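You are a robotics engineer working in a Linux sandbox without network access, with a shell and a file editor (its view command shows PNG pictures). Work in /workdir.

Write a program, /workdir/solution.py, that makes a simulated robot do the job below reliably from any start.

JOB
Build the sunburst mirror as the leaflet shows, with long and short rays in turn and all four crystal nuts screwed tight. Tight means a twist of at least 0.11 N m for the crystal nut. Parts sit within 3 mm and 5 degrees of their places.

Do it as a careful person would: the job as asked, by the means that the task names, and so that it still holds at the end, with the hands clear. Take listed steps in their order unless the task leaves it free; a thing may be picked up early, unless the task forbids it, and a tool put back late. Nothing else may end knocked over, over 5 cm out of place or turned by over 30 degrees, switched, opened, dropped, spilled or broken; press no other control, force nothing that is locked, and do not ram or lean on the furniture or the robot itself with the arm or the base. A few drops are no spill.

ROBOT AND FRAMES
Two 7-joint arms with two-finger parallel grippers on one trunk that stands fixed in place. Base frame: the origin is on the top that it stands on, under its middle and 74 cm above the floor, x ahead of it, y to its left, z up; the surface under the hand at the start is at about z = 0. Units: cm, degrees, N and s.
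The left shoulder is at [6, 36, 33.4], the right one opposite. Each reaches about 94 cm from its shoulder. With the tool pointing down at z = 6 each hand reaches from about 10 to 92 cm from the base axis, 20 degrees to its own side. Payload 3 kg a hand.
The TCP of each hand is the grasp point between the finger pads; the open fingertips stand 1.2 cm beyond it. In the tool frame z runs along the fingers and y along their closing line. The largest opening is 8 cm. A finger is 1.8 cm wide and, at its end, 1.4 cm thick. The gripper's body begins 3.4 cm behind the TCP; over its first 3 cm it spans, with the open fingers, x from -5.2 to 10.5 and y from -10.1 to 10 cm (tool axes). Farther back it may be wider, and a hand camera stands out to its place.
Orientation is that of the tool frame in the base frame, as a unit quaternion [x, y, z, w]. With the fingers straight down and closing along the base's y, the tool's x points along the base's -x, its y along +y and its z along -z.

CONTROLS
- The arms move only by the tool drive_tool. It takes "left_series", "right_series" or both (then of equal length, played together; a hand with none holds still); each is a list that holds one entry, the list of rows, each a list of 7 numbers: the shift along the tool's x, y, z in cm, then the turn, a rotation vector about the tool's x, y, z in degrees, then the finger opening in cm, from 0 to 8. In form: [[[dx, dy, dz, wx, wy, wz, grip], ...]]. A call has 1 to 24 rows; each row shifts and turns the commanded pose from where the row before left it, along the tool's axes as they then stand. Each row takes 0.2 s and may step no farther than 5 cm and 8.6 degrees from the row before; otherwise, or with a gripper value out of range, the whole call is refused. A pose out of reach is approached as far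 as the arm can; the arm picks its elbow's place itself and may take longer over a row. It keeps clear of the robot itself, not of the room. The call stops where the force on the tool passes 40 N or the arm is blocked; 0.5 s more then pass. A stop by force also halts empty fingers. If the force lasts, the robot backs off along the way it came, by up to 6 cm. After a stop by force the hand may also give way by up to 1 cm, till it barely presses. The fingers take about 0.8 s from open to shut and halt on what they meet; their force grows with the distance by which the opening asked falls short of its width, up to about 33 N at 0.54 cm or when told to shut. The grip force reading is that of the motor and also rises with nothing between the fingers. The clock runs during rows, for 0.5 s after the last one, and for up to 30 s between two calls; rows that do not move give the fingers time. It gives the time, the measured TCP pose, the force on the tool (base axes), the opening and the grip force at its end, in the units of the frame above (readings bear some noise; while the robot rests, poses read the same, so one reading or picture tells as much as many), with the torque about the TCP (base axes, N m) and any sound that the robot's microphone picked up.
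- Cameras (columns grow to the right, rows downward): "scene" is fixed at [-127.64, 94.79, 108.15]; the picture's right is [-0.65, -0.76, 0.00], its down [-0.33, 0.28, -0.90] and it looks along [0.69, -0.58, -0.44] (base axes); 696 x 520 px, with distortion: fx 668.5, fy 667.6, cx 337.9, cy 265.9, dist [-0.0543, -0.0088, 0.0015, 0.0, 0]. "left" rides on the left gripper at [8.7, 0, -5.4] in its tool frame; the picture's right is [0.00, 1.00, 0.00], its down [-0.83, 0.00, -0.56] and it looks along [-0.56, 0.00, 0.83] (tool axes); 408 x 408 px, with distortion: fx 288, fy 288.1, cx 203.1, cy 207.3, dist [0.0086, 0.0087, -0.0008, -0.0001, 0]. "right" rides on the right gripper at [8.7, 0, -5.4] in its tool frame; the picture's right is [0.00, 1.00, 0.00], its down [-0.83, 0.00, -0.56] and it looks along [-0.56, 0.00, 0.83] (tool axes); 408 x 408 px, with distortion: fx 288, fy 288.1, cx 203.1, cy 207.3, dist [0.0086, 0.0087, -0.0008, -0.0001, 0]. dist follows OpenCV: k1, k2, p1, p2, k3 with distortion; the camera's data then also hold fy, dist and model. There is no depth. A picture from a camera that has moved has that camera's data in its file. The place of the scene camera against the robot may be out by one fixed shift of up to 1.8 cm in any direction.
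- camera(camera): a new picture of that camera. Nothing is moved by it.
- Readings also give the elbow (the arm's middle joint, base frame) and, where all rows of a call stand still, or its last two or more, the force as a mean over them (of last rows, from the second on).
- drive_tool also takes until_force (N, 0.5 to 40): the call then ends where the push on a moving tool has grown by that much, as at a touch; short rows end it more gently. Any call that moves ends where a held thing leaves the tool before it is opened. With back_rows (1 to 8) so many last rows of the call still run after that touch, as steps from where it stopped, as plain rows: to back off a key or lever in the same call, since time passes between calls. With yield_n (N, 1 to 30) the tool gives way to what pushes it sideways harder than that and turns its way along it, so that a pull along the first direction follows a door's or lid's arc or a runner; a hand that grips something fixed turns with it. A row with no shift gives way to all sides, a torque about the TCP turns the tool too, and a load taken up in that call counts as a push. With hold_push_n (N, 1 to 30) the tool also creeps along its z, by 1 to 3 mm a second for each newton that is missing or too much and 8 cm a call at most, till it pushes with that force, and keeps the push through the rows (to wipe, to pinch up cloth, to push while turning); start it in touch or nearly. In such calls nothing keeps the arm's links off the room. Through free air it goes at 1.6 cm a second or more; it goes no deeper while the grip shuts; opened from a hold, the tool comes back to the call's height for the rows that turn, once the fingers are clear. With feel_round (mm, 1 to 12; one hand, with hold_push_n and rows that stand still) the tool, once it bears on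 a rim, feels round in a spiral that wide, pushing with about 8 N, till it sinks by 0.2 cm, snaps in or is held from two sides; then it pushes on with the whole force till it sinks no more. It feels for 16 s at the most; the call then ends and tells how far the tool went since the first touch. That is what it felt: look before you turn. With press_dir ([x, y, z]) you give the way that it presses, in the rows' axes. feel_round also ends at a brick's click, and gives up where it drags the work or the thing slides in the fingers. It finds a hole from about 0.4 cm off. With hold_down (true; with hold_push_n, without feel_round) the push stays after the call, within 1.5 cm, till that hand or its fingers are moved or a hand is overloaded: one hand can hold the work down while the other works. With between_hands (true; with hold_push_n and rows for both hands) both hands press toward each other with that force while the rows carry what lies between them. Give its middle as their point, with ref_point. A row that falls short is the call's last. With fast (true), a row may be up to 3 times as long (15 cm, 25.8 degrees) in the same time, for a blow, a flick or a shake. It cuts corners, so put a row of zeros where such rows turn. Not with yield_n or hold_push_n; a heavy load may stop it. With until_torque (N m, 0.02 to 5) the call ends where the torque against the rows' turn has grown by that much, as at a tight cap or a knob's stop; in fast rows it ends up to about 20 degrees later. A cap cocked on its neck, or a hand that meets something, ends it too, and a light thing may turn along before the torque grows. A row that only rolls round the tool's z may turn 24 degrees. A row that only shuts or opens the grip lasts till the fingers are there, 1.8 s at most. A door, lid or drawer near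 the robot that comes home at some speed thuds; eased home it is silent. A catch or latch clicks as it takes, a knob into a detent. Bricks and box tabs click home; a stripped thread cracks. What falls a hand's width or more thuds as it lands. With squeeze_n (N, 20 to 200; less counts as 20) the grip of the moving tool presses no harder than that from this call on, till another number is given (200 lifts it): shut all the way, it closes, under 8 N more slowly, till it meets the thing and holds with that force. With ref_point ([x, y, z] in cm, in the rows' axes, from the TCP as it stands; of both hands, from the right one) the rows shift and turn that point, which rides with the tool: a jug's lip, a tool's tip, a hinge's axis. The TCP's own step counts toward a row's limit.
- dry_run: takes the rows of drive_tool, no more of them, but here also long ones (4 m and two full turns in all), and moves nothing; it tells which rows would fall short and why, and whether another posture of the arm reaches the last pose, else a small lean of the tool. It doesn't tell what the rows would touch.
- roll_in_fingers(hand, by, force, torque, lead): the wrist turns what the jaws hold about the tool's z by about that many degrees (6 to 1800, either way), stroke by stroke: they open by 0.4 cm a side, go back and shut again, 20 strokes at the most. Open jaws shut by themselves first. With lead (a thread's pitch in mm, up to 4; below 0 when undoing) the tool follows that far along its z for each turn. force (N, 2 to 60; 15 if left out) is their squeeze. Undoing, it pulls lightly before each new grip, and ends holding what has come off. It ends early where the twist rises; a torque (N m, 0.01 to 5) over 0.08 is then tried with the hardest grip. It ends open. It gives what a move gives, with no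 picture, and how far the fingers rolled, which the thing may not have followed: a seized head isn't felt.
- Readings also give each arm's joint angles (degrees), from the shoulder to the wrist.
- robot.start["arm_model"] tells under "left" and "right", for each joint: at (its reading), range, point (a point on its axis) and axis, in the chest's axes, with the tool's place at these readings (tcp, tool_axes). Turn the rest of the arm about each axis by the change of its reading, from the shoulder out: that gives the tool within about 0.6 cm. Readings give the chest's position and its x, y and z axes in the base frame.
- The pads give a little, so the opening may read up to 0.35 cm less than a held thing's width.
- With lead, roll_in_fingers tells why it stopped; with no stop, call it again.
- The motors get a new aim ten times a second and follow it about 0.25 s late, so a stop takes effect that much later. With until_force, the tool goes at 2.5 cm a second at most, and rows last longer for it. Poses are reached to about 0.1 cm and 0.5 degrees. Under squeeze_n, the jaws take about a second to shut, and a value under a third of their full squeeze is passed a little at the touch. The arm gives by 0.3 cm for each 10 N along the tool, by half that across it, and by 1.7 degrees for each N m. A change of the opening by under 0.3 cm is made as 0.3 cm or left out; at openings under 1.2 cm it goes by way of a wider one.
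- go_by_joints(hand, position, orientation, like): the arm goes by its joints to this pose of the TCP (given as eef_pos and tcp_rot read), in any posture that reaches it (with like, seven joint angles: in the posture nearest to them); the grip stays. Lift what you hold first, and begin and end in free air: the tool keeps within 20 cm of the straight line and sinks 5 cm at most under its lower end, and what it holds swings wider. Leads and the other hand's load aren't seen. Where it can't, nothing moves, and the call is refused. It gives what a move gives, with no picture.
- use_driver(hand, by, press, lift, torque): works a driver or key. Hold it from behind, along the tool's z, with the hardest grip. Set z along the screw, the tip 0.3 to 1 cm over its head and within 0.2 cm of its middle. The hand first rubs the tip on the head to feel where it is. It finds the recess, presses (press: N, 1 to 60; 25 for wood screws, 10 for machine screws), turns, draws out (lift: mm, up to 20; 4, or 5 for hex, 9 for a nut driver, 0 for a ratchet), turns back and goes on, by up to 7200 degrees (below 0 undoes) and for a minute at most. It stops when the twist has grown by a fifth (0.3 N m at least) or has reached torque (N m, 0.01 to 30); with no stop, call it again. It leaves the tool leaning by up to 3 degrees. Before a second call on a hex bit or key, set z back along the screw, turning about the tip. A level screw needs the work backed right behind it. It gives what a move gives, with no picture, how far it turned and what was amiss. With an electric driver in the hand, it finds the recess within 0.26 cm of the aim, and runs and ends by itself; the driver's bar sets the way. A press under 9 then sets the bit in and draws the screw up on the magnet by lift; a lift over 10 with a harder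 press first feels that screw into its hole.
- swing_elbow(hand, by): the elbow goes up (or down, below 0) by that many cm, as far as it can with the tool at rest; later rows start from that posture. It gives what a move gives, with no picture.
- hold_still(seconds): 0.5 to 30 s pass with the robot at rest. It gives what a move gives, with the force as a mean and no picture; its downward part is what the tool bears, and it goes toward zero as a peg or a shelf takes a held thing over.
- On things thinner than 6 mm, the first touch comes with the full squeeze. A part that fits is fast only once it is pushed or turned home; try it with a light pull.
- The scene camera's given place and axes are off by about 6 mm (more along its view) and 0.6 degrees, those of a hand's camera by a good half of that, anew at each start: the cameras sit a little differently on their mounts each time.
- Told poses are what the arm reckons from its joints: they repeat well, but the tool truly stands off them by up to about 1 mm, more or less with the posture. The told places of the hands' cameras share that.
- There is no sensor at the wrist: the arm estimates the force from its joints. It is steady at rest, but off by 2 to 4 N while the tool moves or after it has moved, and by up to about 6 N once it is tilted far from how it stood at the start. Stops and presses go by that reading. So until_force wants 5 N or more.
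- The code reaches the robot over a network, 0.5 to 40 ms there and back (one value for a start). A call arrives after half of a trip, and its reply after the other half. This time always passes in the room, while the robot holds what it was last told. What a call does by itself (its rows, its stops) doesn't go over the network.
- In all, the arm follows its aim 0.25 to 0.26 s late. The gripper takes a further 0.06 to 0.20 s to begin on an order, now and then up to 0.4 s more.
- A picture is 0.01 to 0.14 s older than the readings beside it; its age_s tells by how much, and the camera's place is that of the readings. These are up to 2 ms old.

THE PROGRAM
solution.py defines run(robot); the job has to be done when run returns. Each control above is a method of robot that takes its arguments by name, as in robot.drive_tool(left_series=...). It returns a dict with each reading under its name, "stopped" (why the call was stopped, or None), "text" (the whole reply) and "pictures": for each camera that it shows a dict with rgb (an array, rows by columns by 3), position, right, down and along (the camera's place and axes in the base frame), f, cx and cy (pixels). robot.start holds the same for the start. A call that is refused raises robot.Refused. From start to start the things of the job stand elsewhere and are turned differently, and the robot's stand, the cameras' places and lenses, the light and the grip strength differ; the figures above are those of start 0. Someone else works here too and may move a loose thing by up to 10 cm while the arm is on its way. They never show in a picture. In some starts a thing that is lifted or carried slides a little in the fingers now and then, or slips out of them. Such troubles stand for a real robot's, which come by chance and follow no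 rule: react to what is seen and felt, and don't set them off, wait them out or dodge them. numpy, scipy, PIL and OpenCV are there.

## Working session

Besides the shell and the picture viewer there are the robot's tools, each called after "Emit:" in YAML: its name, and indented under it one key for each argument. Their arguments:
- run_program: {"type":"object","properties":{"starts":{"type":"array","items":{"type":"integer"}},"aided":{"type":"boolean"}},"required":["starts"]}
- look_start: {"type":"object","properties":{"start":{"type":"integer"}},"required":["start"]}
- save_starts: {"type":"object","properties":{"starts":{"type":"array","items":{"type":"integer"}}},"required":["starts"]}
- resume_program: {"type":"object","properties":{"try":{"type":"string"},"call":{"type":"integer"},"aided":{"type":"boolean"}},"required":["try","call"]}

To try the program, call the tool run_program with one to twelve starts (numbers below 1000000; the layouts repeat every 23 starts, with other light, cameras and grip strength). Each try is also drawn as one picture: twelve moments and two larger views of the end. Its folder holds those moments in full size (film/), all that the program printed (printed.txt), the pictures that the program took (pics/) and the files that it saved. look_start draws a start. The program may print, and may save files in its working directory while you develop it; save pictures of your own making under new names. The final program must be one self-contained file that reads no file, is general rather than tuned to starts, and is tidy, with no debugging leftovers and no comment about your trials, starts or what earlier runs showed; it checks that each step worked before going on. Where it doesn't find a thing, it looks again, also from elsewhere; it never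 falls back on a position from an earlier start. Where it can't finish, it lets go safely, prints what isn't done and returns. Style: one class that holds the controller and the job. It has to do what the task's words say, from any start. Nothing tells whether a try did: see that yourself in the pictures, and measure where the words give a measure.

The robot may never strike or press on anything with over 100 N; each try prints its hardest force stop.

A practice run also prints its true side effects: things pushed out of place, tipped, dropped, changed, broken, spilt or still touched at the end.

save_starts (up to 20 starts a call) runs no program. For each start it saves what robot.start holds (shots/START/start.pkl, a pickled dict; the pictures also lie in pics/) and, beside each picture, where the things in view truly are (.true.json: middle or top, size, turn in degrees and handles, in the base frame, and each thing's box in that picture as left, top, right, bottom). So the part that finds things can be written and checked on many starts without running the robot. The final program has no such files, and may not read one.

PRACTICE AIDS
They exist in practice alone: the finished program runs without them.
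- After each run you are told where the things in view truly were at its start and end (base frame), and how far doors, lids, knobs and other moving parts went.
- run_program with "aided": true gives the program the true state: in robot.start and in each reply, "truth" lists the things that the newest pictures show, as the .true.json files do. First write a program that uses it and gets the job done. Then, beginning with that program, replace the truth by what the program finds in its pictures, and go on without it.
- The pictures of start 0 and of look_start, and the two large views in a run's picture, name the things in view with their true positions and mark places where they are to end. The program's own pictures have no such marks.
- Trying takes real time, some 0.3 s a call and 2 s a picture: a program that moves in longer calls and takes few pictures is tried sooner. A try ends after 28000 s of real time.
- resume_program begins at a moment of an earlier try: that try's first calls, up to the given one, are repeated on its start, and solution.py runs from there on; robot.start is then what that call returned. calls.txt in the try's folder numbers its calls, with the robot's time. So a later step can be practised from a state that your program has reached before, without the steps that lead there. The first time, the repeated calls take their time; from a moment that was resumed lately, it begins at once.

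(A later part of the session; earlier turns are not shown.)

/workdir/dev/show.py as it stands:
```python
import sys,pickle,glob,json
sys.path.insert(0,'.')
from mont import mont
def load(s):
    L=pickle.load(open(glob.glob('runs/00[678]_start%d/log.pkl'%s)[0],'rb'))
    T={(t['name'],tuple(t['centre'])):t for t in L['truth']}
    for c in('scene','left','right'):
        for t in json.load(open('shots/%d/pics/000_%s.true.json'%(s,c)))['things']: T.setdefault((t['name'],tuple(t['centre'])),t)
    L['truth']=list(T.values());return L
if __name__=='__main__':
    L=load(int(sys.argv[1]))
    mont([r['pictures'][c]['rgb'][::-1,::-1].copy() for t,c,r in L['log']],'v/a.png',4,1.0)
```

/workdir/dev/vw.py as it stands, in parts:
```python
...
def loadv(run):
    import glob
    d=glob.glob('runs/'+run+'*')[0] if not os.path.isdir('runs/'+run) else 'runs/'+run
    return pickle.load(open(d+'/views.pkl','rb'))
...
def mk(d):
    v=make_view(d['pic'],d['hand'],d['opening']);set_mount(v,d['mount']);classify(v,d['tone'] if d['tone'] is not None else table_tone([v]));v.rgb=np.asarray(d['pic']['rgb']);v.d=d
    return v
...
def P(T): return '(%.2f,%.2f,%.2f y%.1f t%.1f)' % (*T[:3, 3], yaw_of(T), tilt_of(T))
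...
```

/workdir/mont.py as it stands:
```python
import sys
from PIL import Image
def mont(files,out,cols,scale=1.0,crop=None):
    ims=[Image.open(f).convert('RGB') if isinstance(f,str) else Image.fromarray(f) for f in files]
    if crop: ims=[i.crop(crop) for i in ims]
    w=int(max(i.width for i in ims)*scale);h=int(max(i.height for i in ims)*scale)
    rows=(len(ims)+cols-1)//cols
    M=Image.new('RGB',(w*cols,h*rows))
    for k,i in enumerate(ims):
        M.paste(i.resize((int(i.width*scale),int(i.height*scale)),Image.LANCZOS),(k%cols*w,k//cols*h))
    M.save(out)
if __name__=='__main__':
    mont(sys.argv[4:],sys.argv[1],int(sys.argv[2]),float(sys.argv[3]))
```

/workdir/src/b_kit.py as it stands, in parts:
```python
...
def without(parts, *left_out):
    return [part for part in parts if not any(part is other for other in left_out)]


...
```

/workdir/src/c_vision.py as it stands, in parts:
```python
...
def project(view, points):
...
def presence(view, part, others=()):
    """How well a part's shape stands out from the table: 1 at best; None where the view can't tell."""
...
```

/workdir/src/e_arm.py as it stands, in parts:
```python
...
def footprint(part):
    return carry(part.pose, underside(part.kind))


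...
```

```bash
cd /workdir && cat src/d_map.py src/e_arm.py; cat build.py dev/wrap.py dev/m5.py dev/vw.py ed.py L.sh
```

```text
# ---------------------------------------------------------------- the height map

CELL, TALL = 0.25, 99.0
MAP_CORNER, MAP_SHAPE = np.array([-25.0, -130.0]), (460, 1040)


def map_points(z=0.0):
    rows, columns = np.indices(MAP_SHAPE)
    return np.stack([MAP_CORNER[0] + rows * CELL, MAP_CORNER[1] + columns * CELL, np.full(MAP_SHAPE, z)], -1)


def map_cells(points):
    cells = np.clip(np.round((np.asarray(points)[..., :2] - MAP_CORNER) / CELL), 0, np.array(MAP_SHAPE) - 1)
    return cells[..., 0].astype(int), cells[..., 1].astype(int)


def carve_heights(views, parts):
    """Upper bounds on the height of everything but the parts: space is free where the table shows through it."""
    masks = []
    for view in views:
        free = ((view.maps["table"] > 0.3) | covered(view, placed_solids(parts), 6)) & view.clear
        free = cv2.medianBlur(np.uint8(free), 5)
        _, labels, stats, _ = cv2.connectedComponentsWithStats(free)
        masks.append((free > 0) & (stats[labels, cv2.CC_STAT_AREA] > 2500))
    heights = np.full(MAP_SHAPE, TALL)
    for z in (0, 1, 2, 3, 4, 5, 6, 8, 10, 12, 14, 17, 20):
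        unknown = heights == TALL
        points = map_points(z)[unknown]
        free = np.any([sample(mask, project(view, points)) > 0.9 for view, mask in zip(views, masks)], 0)
        heights[unknown] = np.where(free, z, TALL)
    heights = cv2.morphologyEx(heights, cv2.MORPH_OPEN, np.ones((3, 3), np.uint8))
    for leaflet in find_leaflets(heights):
        heights = lean_leaflet(heights, leaflet)
    return heights


def with_robot(heights, bases):
    """Draw in the robot's mast, which looks like the table, and the bases of its arms."""
    x, y, _ = map_points().transpose(2, 0, 1)
    for base in bases:
        away = np.hypot(x - base[0, 3], y - base[1, 3])
        heights = np.where((away < 11) & (x > base[0, 3] - 2), np.minimum(heights, 2), heights)
        heights[away < 8.25] = 14
        heights[away < 6] = TALL
    heights[np.hypot(np.maximum(x, 0), y) < 5.5] = 10
    heights[np.hypot(np.maximum(x + 2, 0), y) < 3] = TALL
    return heights


def find_leaflets(heights):
    """Poses of the middles of the leaflets' feet: straight edges of their width with bare table before them."""
    taken, half = np.float32(heights > 0), LEAFLET_WIDTH / 2
    span = np.linspace(1 - half, half - 1, 21)
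    behind, before = box((0.8, 2.0, 5.0), span, [0]), box((-0.8, -1.6), span, [0])
    beside = box((1.0, 2.0), (-half - 0.8, half + 0.8), [0])
    border = map_points()[cv2.morphologyEx(taken, cv2.MORPH_GRADIENT, np.ones((2, 2))) > 0]
    border = border[(border[:, 0] > 30) & (border[:, 0] < 65)]
    candidates = []
    for yaw in range(-30, 31, 2):
        inside, ahead, aside = (taken[map_cells(border[:, None] + carry(pose(yaw=yaw), points))].mean(1)
                                for points in (behind, before, beside))
        score = inside - ahead - 0.05 * aside
        candidates += [(score[index], yaw, border[index]) for index in np.flatnonzero(score > 0.88)]
    leaflets = []
    for _, yaw, middle in sorted(candidates, key=lambda candidate: -candidate[0]):
        foot = pose(*middle, yaw)
        if all(distance(foot, other) > half for other in leaflets):
            edge = carry(np.linalg.inv(foot), border)
            edge = edge[(abs(edge[:, 0]) < 1.2) & (abs(edge[:, 1]) < half - 3)]
            slope, depth = np.polyfit(edge[:, 1], edge[:, 0], 1)
            leaflets.append(foot @ pose(x=depth - CELL / 2, yaw=-np.degrees(slope)))
    return leaflets


def lean_leaflet(heights, leaflet):
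    """A leaflet leans back, which leaves room above its foot that no view from the front can prove."""
    depth, side, _ = carry(np.linalg.inv(leaflet), map_points()).transpose(2, 0, 1)
    sheet = (depth > -1) & (depth < 22) & (abs(side) < LEAFLET_WIDTH / 2 + 2) & (heights > 0)
    return np.where(sheet, np.clip(depth * LEAFLET_SLOPE + 0.8, 0, LEAFLET_TOP), heights)


def with_parts(heights, parts):
    heights = heights.copy()
    for corners in placed_solids(parts):
        rows, columns = map_cells(corners)
        window = heights[rows.min():rows.max() + 1, columns.min():columns.max() + 1]
        mask = cv2.fillConvexPoly(np.zeros(window.shape, np.uint8), cv2.convexHull(
            np.int32(np.stack([columns - columns.min(), rows - rows.min()], 1))), 1) > 0
        window[mask] = np.maximum(window[mask], corners[:, 2].max())
    return heights


def grown(heights, margin):
    size = 2 * round(margin / CELL) + 1
    return cv2.dilate(heights, cv2.getStructuringElement(cv2.MORPH_ELLIPSE, (size, size)))


def room_around(taken):
    """For each cell of the map, the distance to the nearest one that is taken."""
    return cv2.distanceTransform(np.uint8(~taken), cv2.DIST_L2, 5) * CELL


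# ------------------------------------------------------------------- the arm

WRIST_STRETCH = 17.0    # how much farther than its last joint the hand turns when the elbow helps
WRIST = prism(((9, 17), (9, 28)), 12)


def arm_model(start, side):
    model, chest = start["arm_model"][side], pose(*start["chest position"])
    chest[:3, :3] = np.array(start["chest axes"]).T
    axes = np.array(model["axis"]) @ chest[:3, :3].T
    axes /= np.linalg.norm(axes, axis=1, keepdims=True)
    tool = pose(*model["tcp"])
    tool[:3, :3] = np.array(model["tool_axes"]).T
    points = carry(chest, model["point"])
    return SimpleNamespace(at=np.array(model["at"]), limits=np.array(model["range"]), points=points, axes=axes,
                           hand=chest @ tool @ HAND_TO_TOOL, base=pose(*points[0, :2]), sense=np.sign(axes[0, 2]))


def forward(arm, joints):
    """The hand's pose and the joints' points and axes."""
    turn, shift, points, axes = np.eye(3), np.zeros(3), [], []
    for point, axis, angle in zip(arm.points, arm.axes, np.radians(joints - arm.at)):
        points.append(turn @ point + shift)
        axes.append(turn @ axis)
        turn = turn @ cv2.Rodrigues(axis * angle)[0]
        shift = points[-1] - turn @ point
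    hand = np.eye(4)
    hand[:3, :3], hand[:3, 3] = turn @ arm.hand[:3, :3], turn @ arm.hand[:3, 3] + shift
    return hand, np.array(points), np.array(axes)


def polar(arm, hand):
    """A hand's pose as (radius, bearing, z, yaw against the bearing, pitch, roll) about the arm's base."""
    x, y, z = hand[:3, 3] - arm.base[:3, 3]
    yaw, pitch, roll = Rotation.from_matrix(hand[:3, :3]).as_euler("ZYX", degrees=True)
    bearing, middle = np.degrees(np.arctan2(y, x)), -arm.sense * arm.limits[6].mean()
    return np.array([np.hypot(x, y), bearing, z, middle + wrap(yaw - bearing - middle), pitch, roll])


def from_polar(arm, radius, bearing, z, yaw=0.0, pitch=0.0, roll=0.0):
    return arm.base @ pose(yaw=bearing) @ pose(radius, 0, z, yaw, pitch, roll)


def solve_joints(arm, hand):
    """Joint angles with the elbow upright that bring the hand to a pose, or None."""
    radius, bearing, _, yaw, _, _ = polar(arm, hand)
    joints = np.array([arm.sense * bearing, radius - 20, 0, np.clip(200 - 1.5 * radius, 60, 165), 0, 35,
                       -arm.sense * yaw])
    for _ in range(25):
        reached, points, axes = forward(arm, joints)
        miss = np.r_[hand[:3, 3] - reached[:3, 3], 20 * cv2.Rodrigues(hand[:3, :3] @ reached[:3, :3].T)[0][:, 0]]
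        if np.linalg.norm(miss) < 0.02:
            slack = np.array([-3, -3, 0, -4, -3, -3, WRIST_STRETCH + 1])
            return joints if (abs(joints - arm.limits.mean(1)) <= np.ptp(arm.limits, axis=1) / 2 + slack).all() else None
        slopes = np.vstack([np.cross(axes, reached[:3, 3] - points).T, 20 * axes.T]) * [1, 1, 0, 1, 1, 1, 1]
        step = np.degrees(slopes.T @ np.linalg.solve(slopes @ slopes.T + 0.5 * np.eye(6), miss))
        joints = joints + step * min(1, 25 / abs(step).max())
    return None


def hand_points(opening):
    """Points on the outside of the hand."""
    fingers = box((-0.9, 0, 0.9), opening / 2 + np.array([0, 0.7, 1.4]), [-1.2])
    shanks = box((-1.0, 1.0), [opening / 2 + 2.6], [2.5])
    return np.vstack([fingers, fingers * [1, -1, 1], shanks, shanks * [1, -1, 1],
                      box((-3.0, 0, 3.0), np.linspace(-10, 10, 11), (3.5, 9.5)),
                      box((-10.5, -8.5, -6.5, 5.2), (-2.2, 0, 2.2), (3.5, 8.5)),
                      ring(5.5, 13, 8)])


def wrist_points(arm, hand):
    """Points in space around the wrist, which stands off from the hand toward the arm's base."""
    outward = (hand[:3, 3] - arm.base[:3, 3]) * [1, 1, 0]
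    return carry(hand, WRIST) - 3 * outward / np.linalg.norm(outward)


def underside(kind):
    """Points on the bottom of a part."""
    if kind in GEM_AT:
        return box(np.linspace(RAY_START, GEM_AT[kind] + 0.8, 12), (-0.7, 0.7), [0])
    radius = max(abs(corners[:, 0]).max() for corners in solids(kind))
    return np.vstack([ring(radius, 0, 8 + 4 * round(radius)), ring(radius / 2, 0, 12)])


def footprint(part):
    return carry(part.pose, underside(part.kind))


def runs_into(points, part, margin):
    """Whether some of the points come within a margin of a part that lies on the table."""
    low = points[points[:, 2] < max(corners[:, 2].max() for corners in solids(part.kind)) + 0.3]
    return len(low) > 0 and KDTree(footprint(part)[:, :2]).query(low[:, :2])[0].min() < margin


def straight(start, end, step=1.0):
    """Poses along a straight move, without its start."""
    change = offset(start, end)
    count = int(max(np.linalg.norm(change[:3]) / step, np.linalg.norm(change[3:]) / (4 * step))) + 1
    return [start @ nudge(change * (index + 1) / count) for index in range(count)]


def through(*stops):
    """Poses along straight moves through stops, without the first."""
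    return [place for step in zip(stops, stops[1:]) for place in straight(*step)]


def swing(arm, stops):
    """Poses along a move round the arm's base through polar stops, without its start."""
    path = []
    for start, end in zip(stops, stops[1:]):
        size = abs(end - start) * [1, max(start[0], end[0]) / 57, 1, 0.3, 0.3, 0.3]
        if size.max() > 1e-6:
            path += [from_polar(arm, *stop) for stop in np.linspace(start, end, int(np.linalg.norm(size)) + 2)[1:]]
    return path

import sys,glob,base64,zlib
s=''.join(open(f).read() for f in sorted(glob.glob('src/[a-z]_*.py')))
if len(sys.argv)>1:
    s+='\n\nimport base64,zlib\nRESUME=%s\n'%('zlib.decompress(base64.b64decode(%r))'%base64.b64encode(zlib.compress(open(sys.argv[2],'rb').read())) if len(sys.argv)>2 else None)
    s+="TRACED='survey search find_disc calibrate_close recognise free_up clear_away pick park draw_out slide_disc choose_spot put_in line_up add rise check_seated screw_on turn_over inspect measure_held sink'.split()\n"
    s+=open('dev/wrap.py').read()+open('dev/%s.py'%sys.argv[1]).read()
open('solution.py','w').write(s);compile(s,'solution.py','exec')


# ================= development wrapper =================
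import pickle, time, traceback, os
np.set_printoptions(precision=2, suppress=True, linewidth=200)
LOG = open('dev.log', 'w'); VIEWS = []; JOB = [None]; DEPTH = [0]
def say(*a):
    j = JOB[0]
    print('%6.1f' % j.reading['time'], '  ' * DEPTH[0] + ' '.join(str(x) for x in a), file=LOG, flush=True)
def P(T): return '(%.2f,%.2f,%.2f y%.1f t%.1f)' % (*T[:3, 3], yaw_of(T), tilt_of(T))
def S(x):
    if isinstance(x, np.ndarray) and x.shape == (4, 4): return P(x)
    if isinstance(x, SimpleNamespace): return '%s%s' % (x.kind, P(x.pose)) if hasattr(x, 'kind') else 'v%s' % getattr(x, 'number', '?')
    if isinstance(x, np.ndarray) and x.size > 20: return 'arr'
    if isinstance(x, (list, tuple)): return '[' + ' '.join(map(S, x[:8])) + ']'
    return str(x)
def trace(name):
    f = getattr(SunburstBuilder, name)
    def g(self, *a, **k):
        say(name, *map(S, a)); DEPTH[0] += 1; t = time.process_time()
        try: r = f(self, *a, **k)
        finally: DEPTH[0] -= 1
        t = time.process_time() - t
        if r is not None and r is not True or t > 9: say('<' + name, S(r), 'cpu%.0f' % t)
        return r
    setattr(SunburstBuilder, name, g)
for n in TRACED:
    if hasattr(SunburstBuilder, n): trace(n)
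_call = SunburstBuilder.call
def call(self, control, **k):
    _call(self, control, **k); r = self.reading; s = self.side; JOB[0].calls += 1
    note = r['stopped'] or ''
    if control not in ('drive_tool', 'go_by_joints', 'hold_still', 'swing_elbow') or 'out of reach' in r['text'] or k.get('feel_round'):
        note += ' | ' + ' '.join(l for l in r['text'].split('\n') if not l.startswith(('left_', 'right_', 'chest', 'head', 'time', 'right joints', 'left joints')))
    say('.%d %s' % (JOB[0].calls, control[:5]), len(k[s + '_series'][0]) if control == 'drive_tool' else '', P(self.hand), 'w%.2f' % self.width, 'F', r[s + '_force'], 'T', r[s + '_wrist_torque'][2], 'q', np.round(r[s + '_joint angles']).astype(int)[[1, 2, 3, 6]], note)
SunburstBuilder.call = call
_look = SunburstBuilder.look
def look(self):
    v = _look(self); v.number = len(VIEWS); JOB[0].calls += 1
    VIEWS.append(dict(pic=PIC[0]['pictures'][self.side], hand=v.hand, opening=v.opening, mount=self.mount, tone=self.tone, fits=[], truth=PIC[0].get('truth'), time=self.reading['time'],
                      held=self.held and SimpleNamespace(**vars(self.held)), disc=self.disc and self.disc.pose, fitted=[SimpleNamespace(**vars(p)) for p in self.fitted], loose=[SimpleNamespace(**vars(p)) for p in self.loose]))
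    say('look v%d' % v.number, )
    return v
SunburstBuilder.look = look
_fit = fit_edges
def fit_edges(views, kind, start, *a, **k):
    f = _fit(views, kind, start, *a, **k); who = sys._getframe(1).f_code.co_name
    if who not in ('fit_rough', 'calibrate') or sys._getframe(2).f_code.co_name in ('<genexpr>', 'calibrate_close') and (who == 'calibrate' or a[0] is ON_TABLE):
        say('fit', kind, 'q%.2f n%d' % (f.quality, f.count), 'd', offset(start, f.pose), P(f.pose), '' if f.mount is None else offset(np.eye(4), f.mount))
        for v in views: VIEWS[v.number]['fits'].append((kind, f.pose, f.quality, who))
    return f
import sys
PIC = [None]
def checkpoint(job, name):
    state = {k: v for k, v in vars(job).items() if k not in ('robot', 'reading')}
    pickle.dump(state, open('state_%s_%d.pkl' % (name, job.calls), 'wb')); say('CHECKPOINT', name, job.calls)
def run(robot):
    class Proxy:
        def __getattr__(s, n): return getattr(robot, n)
        def camera(s, **k): PIC[0] = robot.camera(**k); return PIC[0]
    job = SunburstBuilder.__new__(SunburstBuilder)
    if RESUME:
        vars(job).update(pickle.loads(RESUME)); job.robot = Proxy(); job.reading = robot.start
    else:
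        job.__init__(Proxy()); job.calls = 0
    JOB[0] = job
    try: main(job)
    except Exception:
        say(traceback.format_exc()); print(traceback.format_exc().strip().split('\n')[-1][:120])
    finally:
        print('t', job.reading['time'], 'fitted', len(job.fitted), 'cpu %.0f' % time.process_time())
        pickle.dump(VIEWS, open('views.pkl', 'wb'))
        if job.ground is not None: checkpoint(job, 'end')
def main(j):
    j.choose_arm();j.survey();j.calibrate_close();checkpoint(j,'survey');j.place_disc();j.calibrate_close();checkpoint(j,'placed')
    for kind,count in KIT.items():
        for _ in range(count): j.add(kind)
        checkpoint(j,kind.split()[0])
exec(open('dev/off.py').read())
def loadv(run):
    import glob
    d=glob.glob('runs/'+run+'*')[0] if not os.path.isdir('runs/'+run) else 'runs/'+run
    return pickle.load(open(d+'/views.pkl','rb'))
import os
def mk(d):
    v=make_view(d['pic'],d['hand'],d['opening']);set_mount(v,d['mount']);classify(v,d['tone'] if d['tone'] is not None else table_tone([v]));v.rgb=np.asarray(d['pic']['rgb']);v.d=d
    return v
if __name__=='__main__':
    V=loadv(sys.argv[1]);ims=[];raw='raw' in sys.argv;sc=2
    idx=[int(a) for a in sys.argv[2:] if a.lstrip('-').isdigit()]
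    for i in idx:
        v=mk(V[i]);im=draw(v,[] if raw else [(k,P) for k,P,q,w in V[i]['fits']],sc,not raw)
        cv2.putText(im,'v%d'%i,(8,24),0,.8,(255,0,0),2);ims.append(im)
    n=len(ims);mont(ims,'v/a.png',2 if n<=4 else 3 if n<=9 else 4,1 if n<=2 else .75 if n<=4 else .6 if n<=9 else .45)
def loadj(run,name='end'):
    f=sorted(glob.glob('runs/%s/state_%s_*.pkl'%(run,name)))[-1]
    j=SunburstBuilder.__new__(SunburstBuilder);vars(j).update(pickle.load(open(f,'rb')));j.reading={};return j
def sethand(j,T):
    j.reading=dict(j.reading);j.reading[j.side+'_eef_pos']=T[:3,3];j.reading[j.side+'_tcp_rot']=Rotation.from_matrix((T@HAND_TO_TOOL)[:3,:3]).as_quat()
    j.reading[j.side+'_joint angles']=solve_joints(j.arm,T);j.reading[j.side+'_width']=2.4
def P(T): return '(%.2f,%.2f,%.2f y%.1f t%.1f)' % (*T[:3, 3], yaw_of(T), tilt_of(T))
def show_map(j,out='v/a.png',sc=2):
    H=with_parts(j.ground,j.loose+j.assembly())
    im=cv2.applyColorMap(np.uint8(np.clip(np.sqrt(H)*45,0,255)),cv2.COLORMAP_TURBO)[...,::-1].copy();im[H==0]=255;im[H>=TALL]=60
    im[(H>0)&(j.ground==0)]=(200,0,200)
    if j.spot is not None:
        r,c=map_cells(j.spot[:3,3]);cv2.circle(im,(int(c),int(r)),int(WORK_ROOM/CELL),(0,160,0),1)
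    r,c=map_cells(j.arm.base[:3,3]);cv2.circle(im,(int(c),int(r)),4,(255,0,0),-1)
    im=im[60:420,max(0,c-300):c+300][::-1,::-1].copy()
    if out: mont([im],out,1,sc)
    return im
"""tiny editing helper"""
import re
def rep(f,a,b,n=1):
    f='src/'+{'a':'a_geometry','b':'b_kit','c':'c_vision','d':'d_map','e':'e_arm','f':'f_job'}[f]+'.py';s=open(f).read()
    assert s.count(a)>=1 and (n==0 or s.count(a)==n),(s.count(a),a[:60]);open(f,'w').write(s.replace(a,b))
def fn(f,name,new):
    """replace a function or method by new text"""
    f='src/'+{'a':'a_geometry','b':'b_kit','c':'c_vision','d':'d_map','e':'e_arm','f':'f_job'}[f]+'.py';s=open(f).read()
    m=re.search(r'^( *)def %s\(.*?(?=^\1[^ \n]|^[^ \n]|\Z)'%name,s,re.S|re.M);assert m,name
    old=m.group(0);tail=old[len(old.rstrip('\n')):]
    open(f,'w').write(s[:m.start()]+(new.strip('\n')+tail if new.strip() else '')+s[m.end():])
#!/bin/bash
# L.sh RUN t0 t1 [width]
sed -E 's/ +/ /g; s/-0\. /0 /g; s/ 0\. / 0 /g' runs/$1/dev.log | awk -v a=$2 -v b=$3 '$1+0>=a&&$1+0<=b' | cut -c1-${4:-190}
```

View /workdir/start0/pics/000_scene.png

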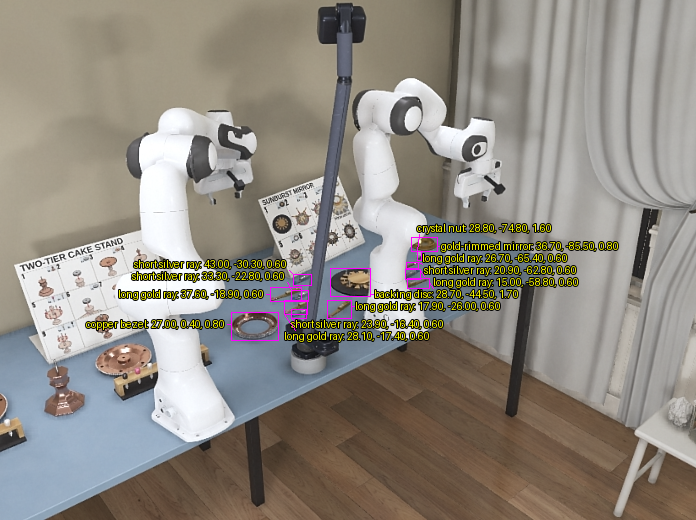

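```bash
cd /workdir && ls runs | tail -14; cat ev.py; python ev.py 016_start38 016_start40 016_start43 016_start35 016_start44 016_start31 | cut -c1-900
```

```text
014_start8
015_start0
016_start24
016_start25
016_start27
016_start29
016_start30
016_start31
016_start35
016_start38
016_start39
016_start40
016_start43
016_start44
"""short event list of a run: only the unusual things"""
import sys,re
for r in sys.argv[1:]:
    print('==',r);out=[]
    for l in open(f'runs/{r}/dev.log'):
        l=re.sub(' +',' ',l.strip());t=l.split(' ')[0]
        m=re.match(r'[\d.]+ (<?\w+)(.*)',l)
        if m and m[1] in('park','search','draw_out','slide_disc','find_disc','survey','rise','free_up','add','tighten','turn_over'):
            out.append(m[1][:5]+('' if m[1]!='add' else m[2][1])+'@%d'%float(t))
        elif m and m[1][0]=='<' and m[2].startswith(' False') and m[1] not in('<pick','<line_up'): out.append('!'+m[1][1:8])
        elif 'passed its limit' in l: out.append('F'+re.search(r'limit at (\d+)',l)[1])
        elif 'blocked' in l: out.append('BLK')
    print(re.sub(r'(add\w@\d+ )(?:add\w@\d+ )+(add\w@\d+)',r'\1.. \2',' '.join(out)))
== 016_start38
surve@10 park@82 park@97 park@115 park@130 park@148 slide@161 find_@186 addl@204 .. addl@271 rise@283 addl@302 free_@304 draw_@304 searc@316 addl@347 free_@347 draw_@347 searc@367 free_@369 draw_@369 searc@380 park@388 adds@420 .. adds@495 rise@506 adds@526 free_@528 draw_@528 searc@544 free_@545 draw_@545 searc@556 rise@563 surve@565 addm@640 addb@668 rise@668 surve@670
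== 016_start40
F66 surve@8 BLK park@90 park@109 park@124 park@142 park@163 park@185 park@209 slide@222 find_@243 addl@262 .. addl@357 free_@357 draw_@357 F53 F40 searc@368 free_@370 draw_@370 F56 F51 searc@379 addl@398 free_@398 draw_@398 F40 F40 searc@410 free_@414 draw_@414 searc@430 rise@438 surve@440 free_@491 draw_@491 !draw_ou draw_@491 !draw_ou draw_@491 !draw_ou draw_@491 !draw_ou draw_@491 !draw_ou free_@491 !free_up
== 016_start43
F108 surve@8 park@92 park@107 park@123 park@144 slide@157 find_@181 addl@200 .. addl@239 searc@250 !recogni addl@272 free_@272 park@285 free_@294 draw_@294 searc@307 park@316 addl@341 free_@341 park@356 addl@379 free_@379 draw_@379 F40 searc@392 rise@392 adds@427 .. adds@466 !measure park@481 find_@489 adds@508 .. adds@553 !sink !sink !sink park@583 !sink addm@617 searc@637 rise@647 surve@649 addb@722 park@734 find_@743 park@757 find_@765 searc@783 rise@793 surve@796 addn@858 addn@1105 !measure park@1127 find_@1135 park@1150 find_@1158 !measure park@1172 !measure find_@1179 slide@1183 find_@1190 slide@1192 find_@1200 slide@1202 find_@1209 slide@1212 find_@1219 slide@1221 find_@1228 slide@1231 find_@1238 slide@1240 find_@1248 slide@1250 find_@1257 slide@1260 find_@1267 slide@1270 find_@1277 slide@1279 find_@1287 slide@1289 find_@1296 slide@1299 find_@1306 slide@1309 find_@1316 slide@1319 
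== 016_start35
surve@10 park@90 park@109 park@123 park@138 searc@160 !recogni free_@163 draw_@163 F40 searc@172 free_@173 draw_@173 searc@184 park@194 slide@204 find_@234 addl@252 !sink addl@275 !sink !sink !sink park@302 addl@325 searc@346 addl@377 addl@403 free_@403 draw_@403 searc@416 park@432 addl@459 free_@459 draw_@459 F40 searc@472 park@481 adds@512 .. adds@556 searc@577 searc@609 adds@640 .. adds@691 rise@691 surve@695 addm@766 .. addn@1056 searc@1064 !recogni park@1082 !measure find_@1090 park@1103 find_@1110 park@1124 find_@1132 slide@1134 find_@1141 slide@1145 find_@1153 slide@1156 find_@1163 slide@1166 find_@1174 slide@1177 find_@1185 slide@1187 find_@1195 slide@1198 find_@1205 slide@1208 find_@1216 slide@1219 find_@1226 slide@1230 find_@1238 slide@1241 find_@1249 slide@1253 find_@1260 slide@1263 find_@1272 slide@1274 find_@1282 slide@1285 find_@1294 slide@1296 find_@1304 slide@1307 find_@1
== 016_start44
F101 surve@8 BLK BLK park@93 park@108 park@123 park@148 searc@157 park@175 slide@186 find_@206 addl@223 park@234 !sink !sink addl@267 .. addl@324 !sink !sink !sink park@351 addl@376 free_@376 draw_@376 searc@393 rise@399 addl@429 free_@429 draw_@429 searc@450 park@468 adds@501 .. adds@569 free_@569 draw_@569 F40 searc@585 free_@596 draw_@596 searc@607 !sink !sink !sink park@642 !sink !sink !sink park@677 !sink !sink !sink park@712 !sink !sink !sink park@747 !sink !sink !sink park@780 searc@798 park@808 adds@833 !sink adds@858 free_@860 draw_@860 searc@881 park@894 addm@926 searc@938 rise@938 !recogni addb@967 .. addn@1228 !measure park@1247 !measure find_@1255 searc@1261 !recogni searc@1265 !recogni searc@1271 !recogni searc@1275 !recogni searc@1279 !recogni searc@1283 !recogni searc@1287 !recogni searc@1291 !recogni searc@1294 !recogni searc@1298 !recogni searc@1302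 !recogni searc@1306 
== 016_start31
surve@10 park@89 park@107 park@135 park@154 park@170 slide@179 find_@199 addl@216 .. addl@331 free_@331 free_@331 !clear_a draw_@331 searc@349 free_@350 free_@350 !clear_a draw_@350 searc@361 adds@390 .. adds@493 free_@493 draw_@493 searc@508 park@517 addm@545 .. addn@834 !measure park@855 !measure F45 find_@863 free_@867 !free_up
```

```bash
cd /workdir && ./L.sh 016_start38 525 566 170 | grep -v " fit " | head -70; python - <<'E'
import sys
__name__='x'
exec(open('dev/vw.py').read())
V=loadv('016_start38')
for i,v in enumerate(V):
    if i==0 or [p.kind for p in v['loose']]!=[p.kind for p in V[i-1]['loose']]:
        from collections import Counter
        print(i,int(v['time']),dict(Counter(p.kind for p in v['loose'])),[P(p.pose) for p in v['loose'] if p.kind in('bezel','mirror')])
E
```

```text
 525.3 .353 drive 2 (15.11,12.46,2.33 y168.6 t21.5) w2.39 F [0.4, 0.7, 1.5] T 0.17 q [ 41 46 128 -30] 
 526.6 .354 drive 4 (15.11,12.44,7.36 y168.6 t21.5) w2.39 F [0.8, 0.6, -2.3] T -0.11 q [ 33 51 131 -35] 
 526.6 check_seated short ray(18.10,11.86,2.08 y168.5 t0.6)
 526.6 look v97
 526.6 <check_seated True cpu0
 526.6 <put_in True cpu1
 526.6 add short ray
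 526.6 pick short ray(41.63,-41.41,0.00 y-92.7 t0.0)
 528.0 .356 swing (15.10,12.45,7.36 y168.6 t21.5) w2.39 F [1.1, 0.0, -0.8] T -0.1 q [ 24 27 132 -42] | right hand out of reach, approached as far as the arm can: row 1
 528.0 free_up short ray(41.63,-41.41,0.00 y-92.7 t0.0)
 528.0 draw_out short ray(41.63,-41.41,0.00 y-92.7 t0.0) (40.86,-43.57,2.54 y-12.2 t10.0) (-6.06,3.50,0.00 y0.0 t0.0)
 535.3 .357 drive 24 (45.11,-30.34,15.72 y28.2 t12.4) w0.00 F [-0.5, 2.2, -0.4] T -0.04 q [ -2 -2 149 -14] 
 537.6 .358 drive 9 (41.83,-43.84,8.41 y-12.2 t10.1) w0.00 F [-1.2, 0.1, 0.6] T 0.0 q [ 6 -12 155 -2] 
 537.6 recognise short ray(41.63,-41.41,0.00 y-92.7 t0.0)
 537.6 look v98
 537.6 <recognise True cpu0
 539.0 .360 drive 4 (40.97,-43.56,2.86 y-12.3 t9.8) w0.00 F [-1.3, -0.8, 0.1] T 0.11 q [ 16 -10 155 -7] 
 541.0 .361 drive 7 (41.00,-43.54,2.54 y-12.3 t9.7) w0.00 F [-1.8, -1.5, 7.0] T 0.1 q [ 17 -10 155 -8] 
 543.3 .362 drive 9 (34.85,-40.06,1.47 y-12.3 t9.8) w0.00 F [0.4, 0.6, 0.1] T 0.09 q [ 15 -5 165 -7] 
 544.4 .363 drive 3 (35.83,-40.25,7.39 y-12.3 t9.8) w0.00 F [-0.6, 0.8, -0.6] T -0.23 q [ 0 -14 167 2] 
 544.4 search (35.63,-37.91,0.00 y-93.0 t0.0)
 545.9 .364 drive 5 (40.71,-38.22,19.99 y-3.7 t25.0) w0.00 F [-0.6, 0.6, -0.8] T -0.07 q [ -8 -12 146 1] 
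 545.9 look v99
 545.9 <pick False cpu2
 545.9 pick short ray(39.80,-40.14,0.00 y-92.6 t0.0)
 545.9 free_up short ray(39.80,-40.14,0.00 y-92.6 t0.0)
 545.9 draw_out short ray(39.80,-40.14,0.00 y-92.6 t0.0) (39.03,-42.31,2.54 y-10.8 t10.0) (-3.50,6.06,0.00 y0.0 t0.0)
 549.5 .366 drive 4 (40.01,-42.52,8.41 y-11.1 t10.2) w0.00 F [-0.9, 1.0, 1.2] T 0.02 q [ 4 -15 159 -1] 
 549.5 recognise short ray(39.80,-40.14,0.00 y-92.6 t0.0)
 549.5 look v100
 549.5 <recognise True cpu0
 551.0 .368 drive 4 (38.92,-42.35,2.85 y-11.1 t10.2) w0.00 F [0.0, 0.8, 1.5] T 0.16 q [ 15 -11 159 -8] 
 552.9 .369 drive 7 (38.98,-42.36,2.58 y-11.1 t10.1) w0.00 F [-6.7, 0.4, 18.8] T 0.12 q [ 16 -10 158 -8] 
 555.2 .370 drive 9 (35.53,-36.35,2.56 y-11.3 t9.7) w0.00 F [1.0, -2.6, 7.8] T 0.0 q [ 12 -4 165 -2] 
 556.3 .371 drive 3 (36.50,-36.51,8.21 y-11.2 t9.9) w0.00 F [0.9, -0.7, -1.6] T -0.25 q [ -1 -11 166 7] 
 556.3 search (36.32,-34.19,0.00 y-93.2 t0.0)
 557.6 .372 drive 4 (41.33,-33.87,20.03 y3.3 t25.1) w0.00 F [-0.3, 0.1, -2.1] T -0.19 q [ -7 -9 145 1] 
 557.6 look v101
 560.0 .374 drive 8 (41.36,-33.91,25.99 y43.3 t25.0) w0.00 F [0.2, 0.7, -0.2] T -0.3 q [-16 -6 145 -25] 
 560.0 look v102
 563.3 .376 drive 13 (41.34,-33.90,25.94 y-36.3 t25.0) w0.00 F [0.4, 0.9, 0.0] T 0.02 q [-16 -9 145 28] 
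 563.3 look v103
 563.3 <pick False cpu3
 563.3 rise
 565.4 .378 drive 6 (43.95,-33.70,33.09 y3.5 t19.9) w0.00 F [-1.5, -0.4, -0.8] T -0.22 q [-17 -7 134 2] 
 565.4 survey
0 7 {} []
13 66 {'long ray': 6, 'short ray': 6, 'mirror': 1, 'bezel': 1, 'nut': 4} ['(40.95,-74.48,0.00 y-1.4 t0.0)', '(24.90,11.81,0.00 y9.7 t0.0)']
18 84 {'long ray': 6, 'short ray': 5, 'mirror': 1, 'bezel': 1, 'nut': 4} ['(40.95,-74.48,0.00 y-1.4 t0.0)', '(24.90,11.81,0.00 y9.7 t0.0)']
19 92 {'long ray': 6, 'short ray': 6, 'mirror': 1, 'bezel': 1, 'nut': 4} ['(40.95,-74.48,0.00 y-1.4 t0.0)', '(24.90,11.81,0.00 y9.7 t0.0)']
20 101 {'long ray': 6, 'short ray': 6, 'mirror': 1, 'nut': 4} ['(40.95,-74.48,0.00 y-1.4 t0.0)']
21 109 {'long ray': 6, 'short ray': 6, 'mirror': 1, 'nut': 4, 'bezel': 1} ['(40.95,-74.48,0.00 y-1.4 t0.0)', '(57.08,13.94,0.00 y38.0 t0.0)']
22 118 {'long ray': 5, 'short ray': 6, 'mirror': 1, 'nut': 4, 'bezel': 1} ['(40.95,-74.48,0.00 y-1.4 t0.0)', '(57.08,13.94,0.00 y38.0 t0.0)']
23 125 {'long ray': 6, 'short ray': 6, 'mirror': 1, 'nut': 4, 'bezel': 1} ['(40.95,-74.48,0.00 y-1.4 t0.0)', '(57.08,13.94,0.00 y38.0 t0.0)']
24 134 {'long ray': 6, 'short ray': 5, 'mirror': 1, 'nut': 4, 'bezel': 1} ['(40.95,-74.48,0.00 y-1.4 t0.0)', '(57.08,13.94,0.00 y38.0 t0.0)']
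25 142 {'long ray': 6, 'short ray': 6, 'mirror': 1, 'nut': 4, 'bezel': 1} ['(40.95,-74.48,0.00 y-1.4 t0.0)', '(57.08,13.94,0.00 y38.0 t0.0)']
26 157 {'long ray': 5, 'short ray': 6, 'mirror': 1, 'nut': 4, 'bezel': 1} ['(40.95,-74.48,0.00 y-1.4 t0.0)', '(57.08,13.94,0.00 y38.0 t0.0)']
27 165 {'long ray': 6, 'short ray': 6, 'mirror': 1, 'nut': 4, 'bezel': 1} ['(40.95,-74.48,0.00 y-1.4 t0.0)', '(57.08,13.94,0.00 y38.0 t0.0)']
34 218 {'long ray': 5, 'short ray': 6, 'mirror': 1, 'nut': 4, 'bezel': 1} ['(40.95,-74.48,0.00 y-1.4 t0.0)', '(57.08,13.94,0.00 y38.0 t0.0)']
39 243 {'long ray': 4, 'short ray': 6, 'mirror': 1, 'nut': 4, 'bezel': 1} ['(40.95,-74.48,0.00 y-1.4 t0.0)', '(57.08,13.94,0.00 y38.0 t0.0)']
44 265 {'long ray': 3, 'short ray': 6, 'mirror': 1, 'nut': 4, 'bezel': 1} ['(40.95,-74.48,0.00 y-1.4 t0.0)', '(57.08,13.94,0.00 y38.0 t0.0)']
49 295 {'long ray': 2, 'short ray': 6, 'mirror': 1, 'nut': 4, 'bezel': 1} ['(40.95,-74.48,0.00 y-1.4 t0.0)', '(57.08,13.94,0.00 y38.0 t0.0)']
55 318 {'long ray': 1, 'short ray': 6, 'mirror': 1, 'nut': 4, 'bezel': 1} ['(40.95,-74.48,0.00 y-1.4 t0.0)', '(57.08,13.94,0.00 y38.0 t0.0)']
56 320 {'long ray': 2, 'short ray': 6, 'mirror': 1, 'nut': 4, 'bezel': 1} ['(40.95,-74.48,0.00 y-1.4 t0.0)', '(57.08,13.94,0.00 y38.0 t0.0)']
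57 340 {'long ray': 1, 'short ray': 6, 'mirror': 1, 'nut': 4, 'bezel': 1} ['(40.95,-74.48,0.00 y-1.4 t0.0)', '(57.08,13.94,0.00 y38.0 t0.0)']
62 369 {'short ray': 6, 'mirror': 1, 'nut': 4, 'bezel': 1} ['(40.95,-74.48,0.00 y-1.4 t0.0)', '(57.08,13.94,0.00 y38.0 t0.0)']
63 373 {'short ray': 6, 'mirror': 1, 'nut': 4, 'bezel': 1, 'long ray': 1} ['(40.95,-74.48,0.00 y-1.4 t0.0)', '(57.08,13.94,0.00 y38.0 t0.0)']
64 381 {'short ray': 6, 'mirror': 1, 'nut': 4, 'bezel': 1} ['(40.95,-74.48,0.00 y-1.4 t0.0)', '(57.08,13.94,0.00 y38.0 t0.0)']
65 383 {'short ray': 6, 'mirror': 1, 'nut': 4, 'bezel': 1, 'long ray': 1} ['(40.95,-74.48,0.00 y-1.4 t0.0)', '(57.08,13.94,0.00 y38.0 t0.0)']
66 390 {'short ray': 6, 'mirror': 1, 'nut': 4, 'bezel': 1} ['(40.95,-74.48,0.00 y-1.4 t0.0)', '(57.08,13.94,0.00 y38.0 t0.0)']
67 396 {'short ray': 6, 'mirror': 1, 'nut': 4, 'bezel': 1, 'long ray': 1} ['(40.95,-74.48,0.00 y-1.4 t0.0)', '(57.08,13.94,0.00 y38.0 t0.0)']
68 413 {'short ray': 6, 'mirror': 1, 'nut': 4, 'bezel': 1} ['(40.95,-74.48,0.00 y-1.4 t0.0)', '(57.08,13.94,0.00 y38.0 t0.0)']
73 433 {'short ray': 5, 'mirror': 1, 'nut': 4, 'bezel': 1} ['(40.95,-74.48,0.00 y-1.4 t0.0)', '(57.08,13.94,0.00 y38.0 t0.0)']
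78 449 {'short ray': 4, 'mirror': 1, 'nut': 4, 'bezel': 1} ['(40.95,-74.48,0.00 y-1.4 t0.0)', '(57.08,13.94,0.00 y38.0 t0.0)']
83 465 {'short ray': 3, 'mirror': 1, 'nut': 4, 'bezel': 1} ['(40.95,-74.48,0.00 y-1.4 t0.0)', '(57.08,13.94,0.00 y38.0 t0.0)']
88 488 {'short ray': 2, 'mirror': 1, 'nut': 4, 'bezel': 1} ['(40.95,-74.48,0.00 y-1.4 t0.0)', '(57.08,13.94,0.00 y38.0 t0.0)']
94 520 {'short ray': 1, 'mirror': 1, 'nut': 4, 'bezel': 1} ['(40.95,-74.48,0.00 y-1.4 t0.0)', '(57.08,13.94,0.00 y38.0 t0.0)']
99 545 {'mirror': 1, 'nut': 4, 'bezel': 1} ['(40.95,-74.48,0.00 y-1.4 t0.0)', '(57.08,13.94,0.00 y38.0 t0.0)']
100 549 {'mirror': 1, 'nut': 4, 'bezel': 1, 'short ray': 1} ['(40.95,-74.48,0.00 y-1.4 t0.0)', '(57.08,13.94,0.00 y38.0 t0.0)']
101 557 {'mirror': 1, 'nut': 4, 'bezel': 1} ['(40.95,-74.48,0.00 y-1.4 t0.0)', '(57.08,13.94,0.00 y38.0 t0.0)']
116 617 {'short ray': 1, 'mirror': 1, 'nut': 4} ['(40.89,-74.54,0.00 y-1.0 t0.0)']
117 633 {'mirror': 1, 'nut': 4} ['(40.89,-74.54,0.00 y-1.0 t0.0)']
122 661 {'nut': 4} []
```

```bash
cd /workdir && python dev/vw.py 016_start38 101 102 103 107 108 109 110 111 112
```

```text
(no output)
```

View /workdir/v/a.png

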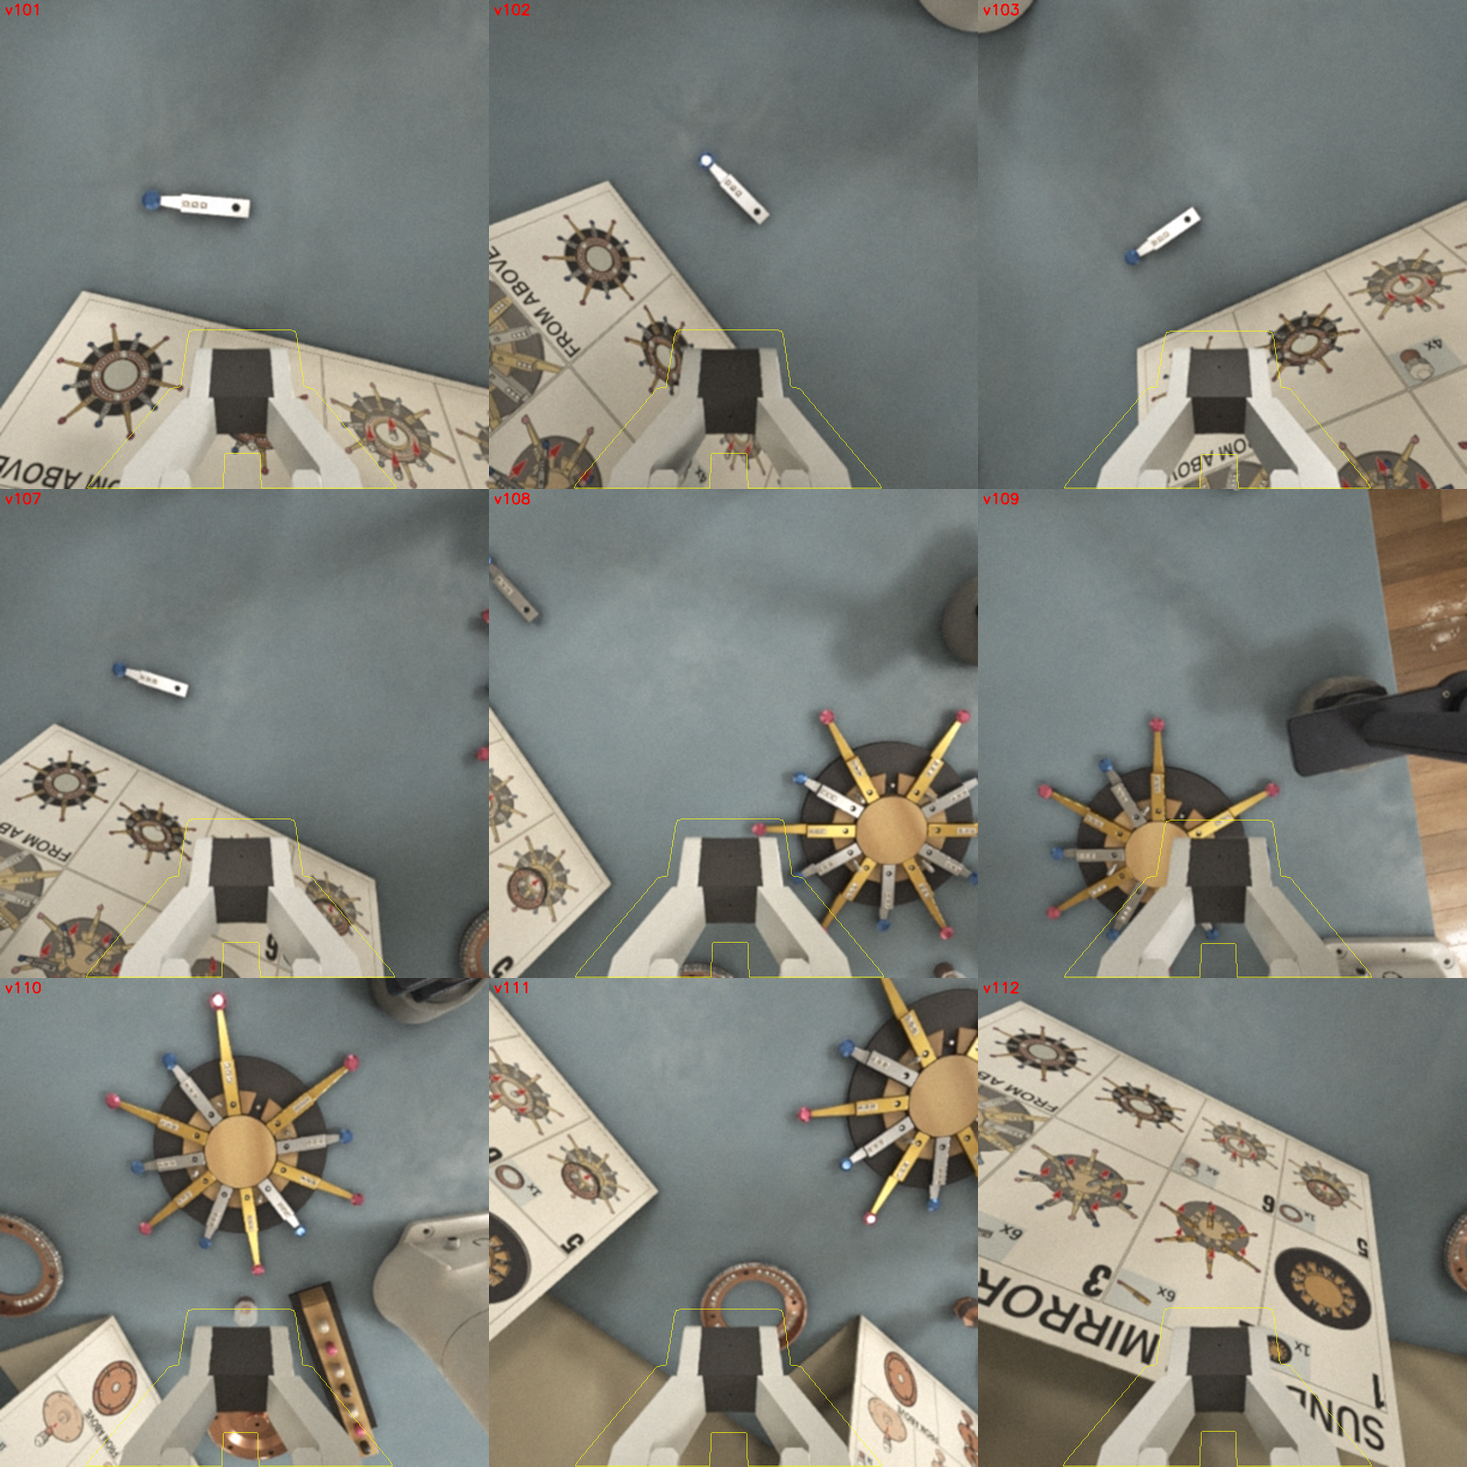

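```bash
cd /workdir && cat dev/off.py | head -40; cat > dev/pres.py <<'E'
"""presence of known loose parts in all saved views; crops of the worst"""
import sys
args=sys.argv[1:];__name__='x'
exec(open('dev/vw.py').read())
import glob
crops=[];stat={}
for run in sorted(glob.glob('runs/016*')+glob.glob('runs/015*')+glob.glob('runs/014*')):
    run=run[5:]
    try:V=loadv(run)
    except Exception: continue
    for i,d in enumerate(V[:135]):
        if d['tone'] is None or not d['loose']: continue
        v=mk(d)
        disc=SimpleNamespace(kind='disc',pose=d['disc'])
        for p in d['fitted']: p.pose=d['disc']@p.seat
        held=[]
        if d['held']: d['held'].pose=d['hand']@d['held'].grip;held=[d['held']]
        for p in d['loose']:
            s=presence(v,p,without(d['loose'],p)+[disc]+d['fitted']+held)
            if s is None: continue
            stat.setdefault(p.kind,[]).append(s)
            if s<0.45:
                c=project(v,footprint(p).mean(0)).astype(int);im=np.pad(v.rgb,((60,60),(60,60),(0,0)))
                c=np.clip(c,0,407);im=im[c[1]:c[1]+120,c[0]:c[0]+120].copy()
                cv2.putText(im,'%s:%d'%(run[-2:],i),(1,11),0,.4,(255,255,0));cv2.putText(im,'%s %.2f'%(p.kind[:2],s),(1,116),0,.4,(255,255,0));crops.append(im)
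for k,s in stat.items(): print(k,len(s),np.percentile(s,[1,5,20,50]).round(2),(np.array(s)<.45).sum())
mont(crops[:120],'v/a.png',12,1)
E
export OMP_NUM_THREADS=1 OPENBLAS_NUM_THREADS=1; time python dev/pres.py
```

```text
"""offline helpers"""
import sys,pickle,glob,time
sys.path.insert(0,'dev');sys.path.insert(0,'.')
from show import load
from mont import mont
for f in sorted(glob.glob('src/[a-y]_*.py')): exec(compile(open(f).read(),f,'exec'),globals())
np.set_printoptions(precision=2,suppress=True,linewidth=160)
def hand_of(reply,h):
    T=pose(*reply[h+'_eef_pos']);T[:3,:3]=Rotation.from_quat(reply[h+'_tcp_rot']).as_matrix();return T@HAND_TO_TOOL
def survey_views(s):
    L=load(s);d=pickle.load(open(f'shots/{s}/start.pkl','rb'));out=[]
    for t,c,r in L['log']:
        v0=make_view(d['pictures'][c],np.eye(4),8);M=np.linalg.solve(v0.told,hand_of(d,c))
        v=make_view(r['pictures'][c],np.eye(4),8);v.hand=v.told@M;set_mount(v,np.eye(4));v.tag=t;v.cam=c;v.rgb=r['pictures'][c]['rgb'];out.append(v)
    return L,out
NAMES={'long gold ray':'long ray','short silver ray':'short ray','gold-rimmed mirror':'mirror','copper bezel':'bezel','crystal nut':'nut','backing disc':'disc'}
def true_parts(T):
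    out=[]
    for t in T:
        if t['name'] in NAMES:
            k=NAMES[t['name']];P=pose(*t['centre'][:2],0,t['yaw'])
            if k in GEM_AT: P=P@pose(x=-(GEM_AT[k]+.78+RAY_START)/2)
            out.append(SimpleNamespace(kind=k,pose=P))
    return out
def draw(v,items,sc=2,mask=True):
    im=cv2.resize(v.rgb,None,fx=sc,fy=sc,interpolation=cv2.INTER_CUBIC)
    if mask:
        for c in cv2.findContours(np.uint8(~v.clear),cv2.RETR_LIST,cv2.CHAIN_APPROX_NONE)[0]: cv2.polylines(im,[c*sc],True,(255,255,0),1)
    for k,P in items:
        for u in project(v,carry(P,edges_of(k,eye_in(v,P))[:,:3])): cv2.circle(im,tuple(np.round((u+.5)*sc-.5).astype(int).tolist()),1 if sc>1 else 0,(0,255,0),-1)
    return im
long ray 305 [0.43 0.76 0.9  0.96] 4
short ray 465 [0.18 0.32 0.56 0.73] 52
nut 194 [0.26 0.59 0.74 0.88] 3
mirror 22 [0.24 0.8  0.88 0.96] 1
bezel 15 [0.86 0.86 0.89 0.93] 0
real	1m53.849s
user	1m52.541s
sys	0m0.960s
```

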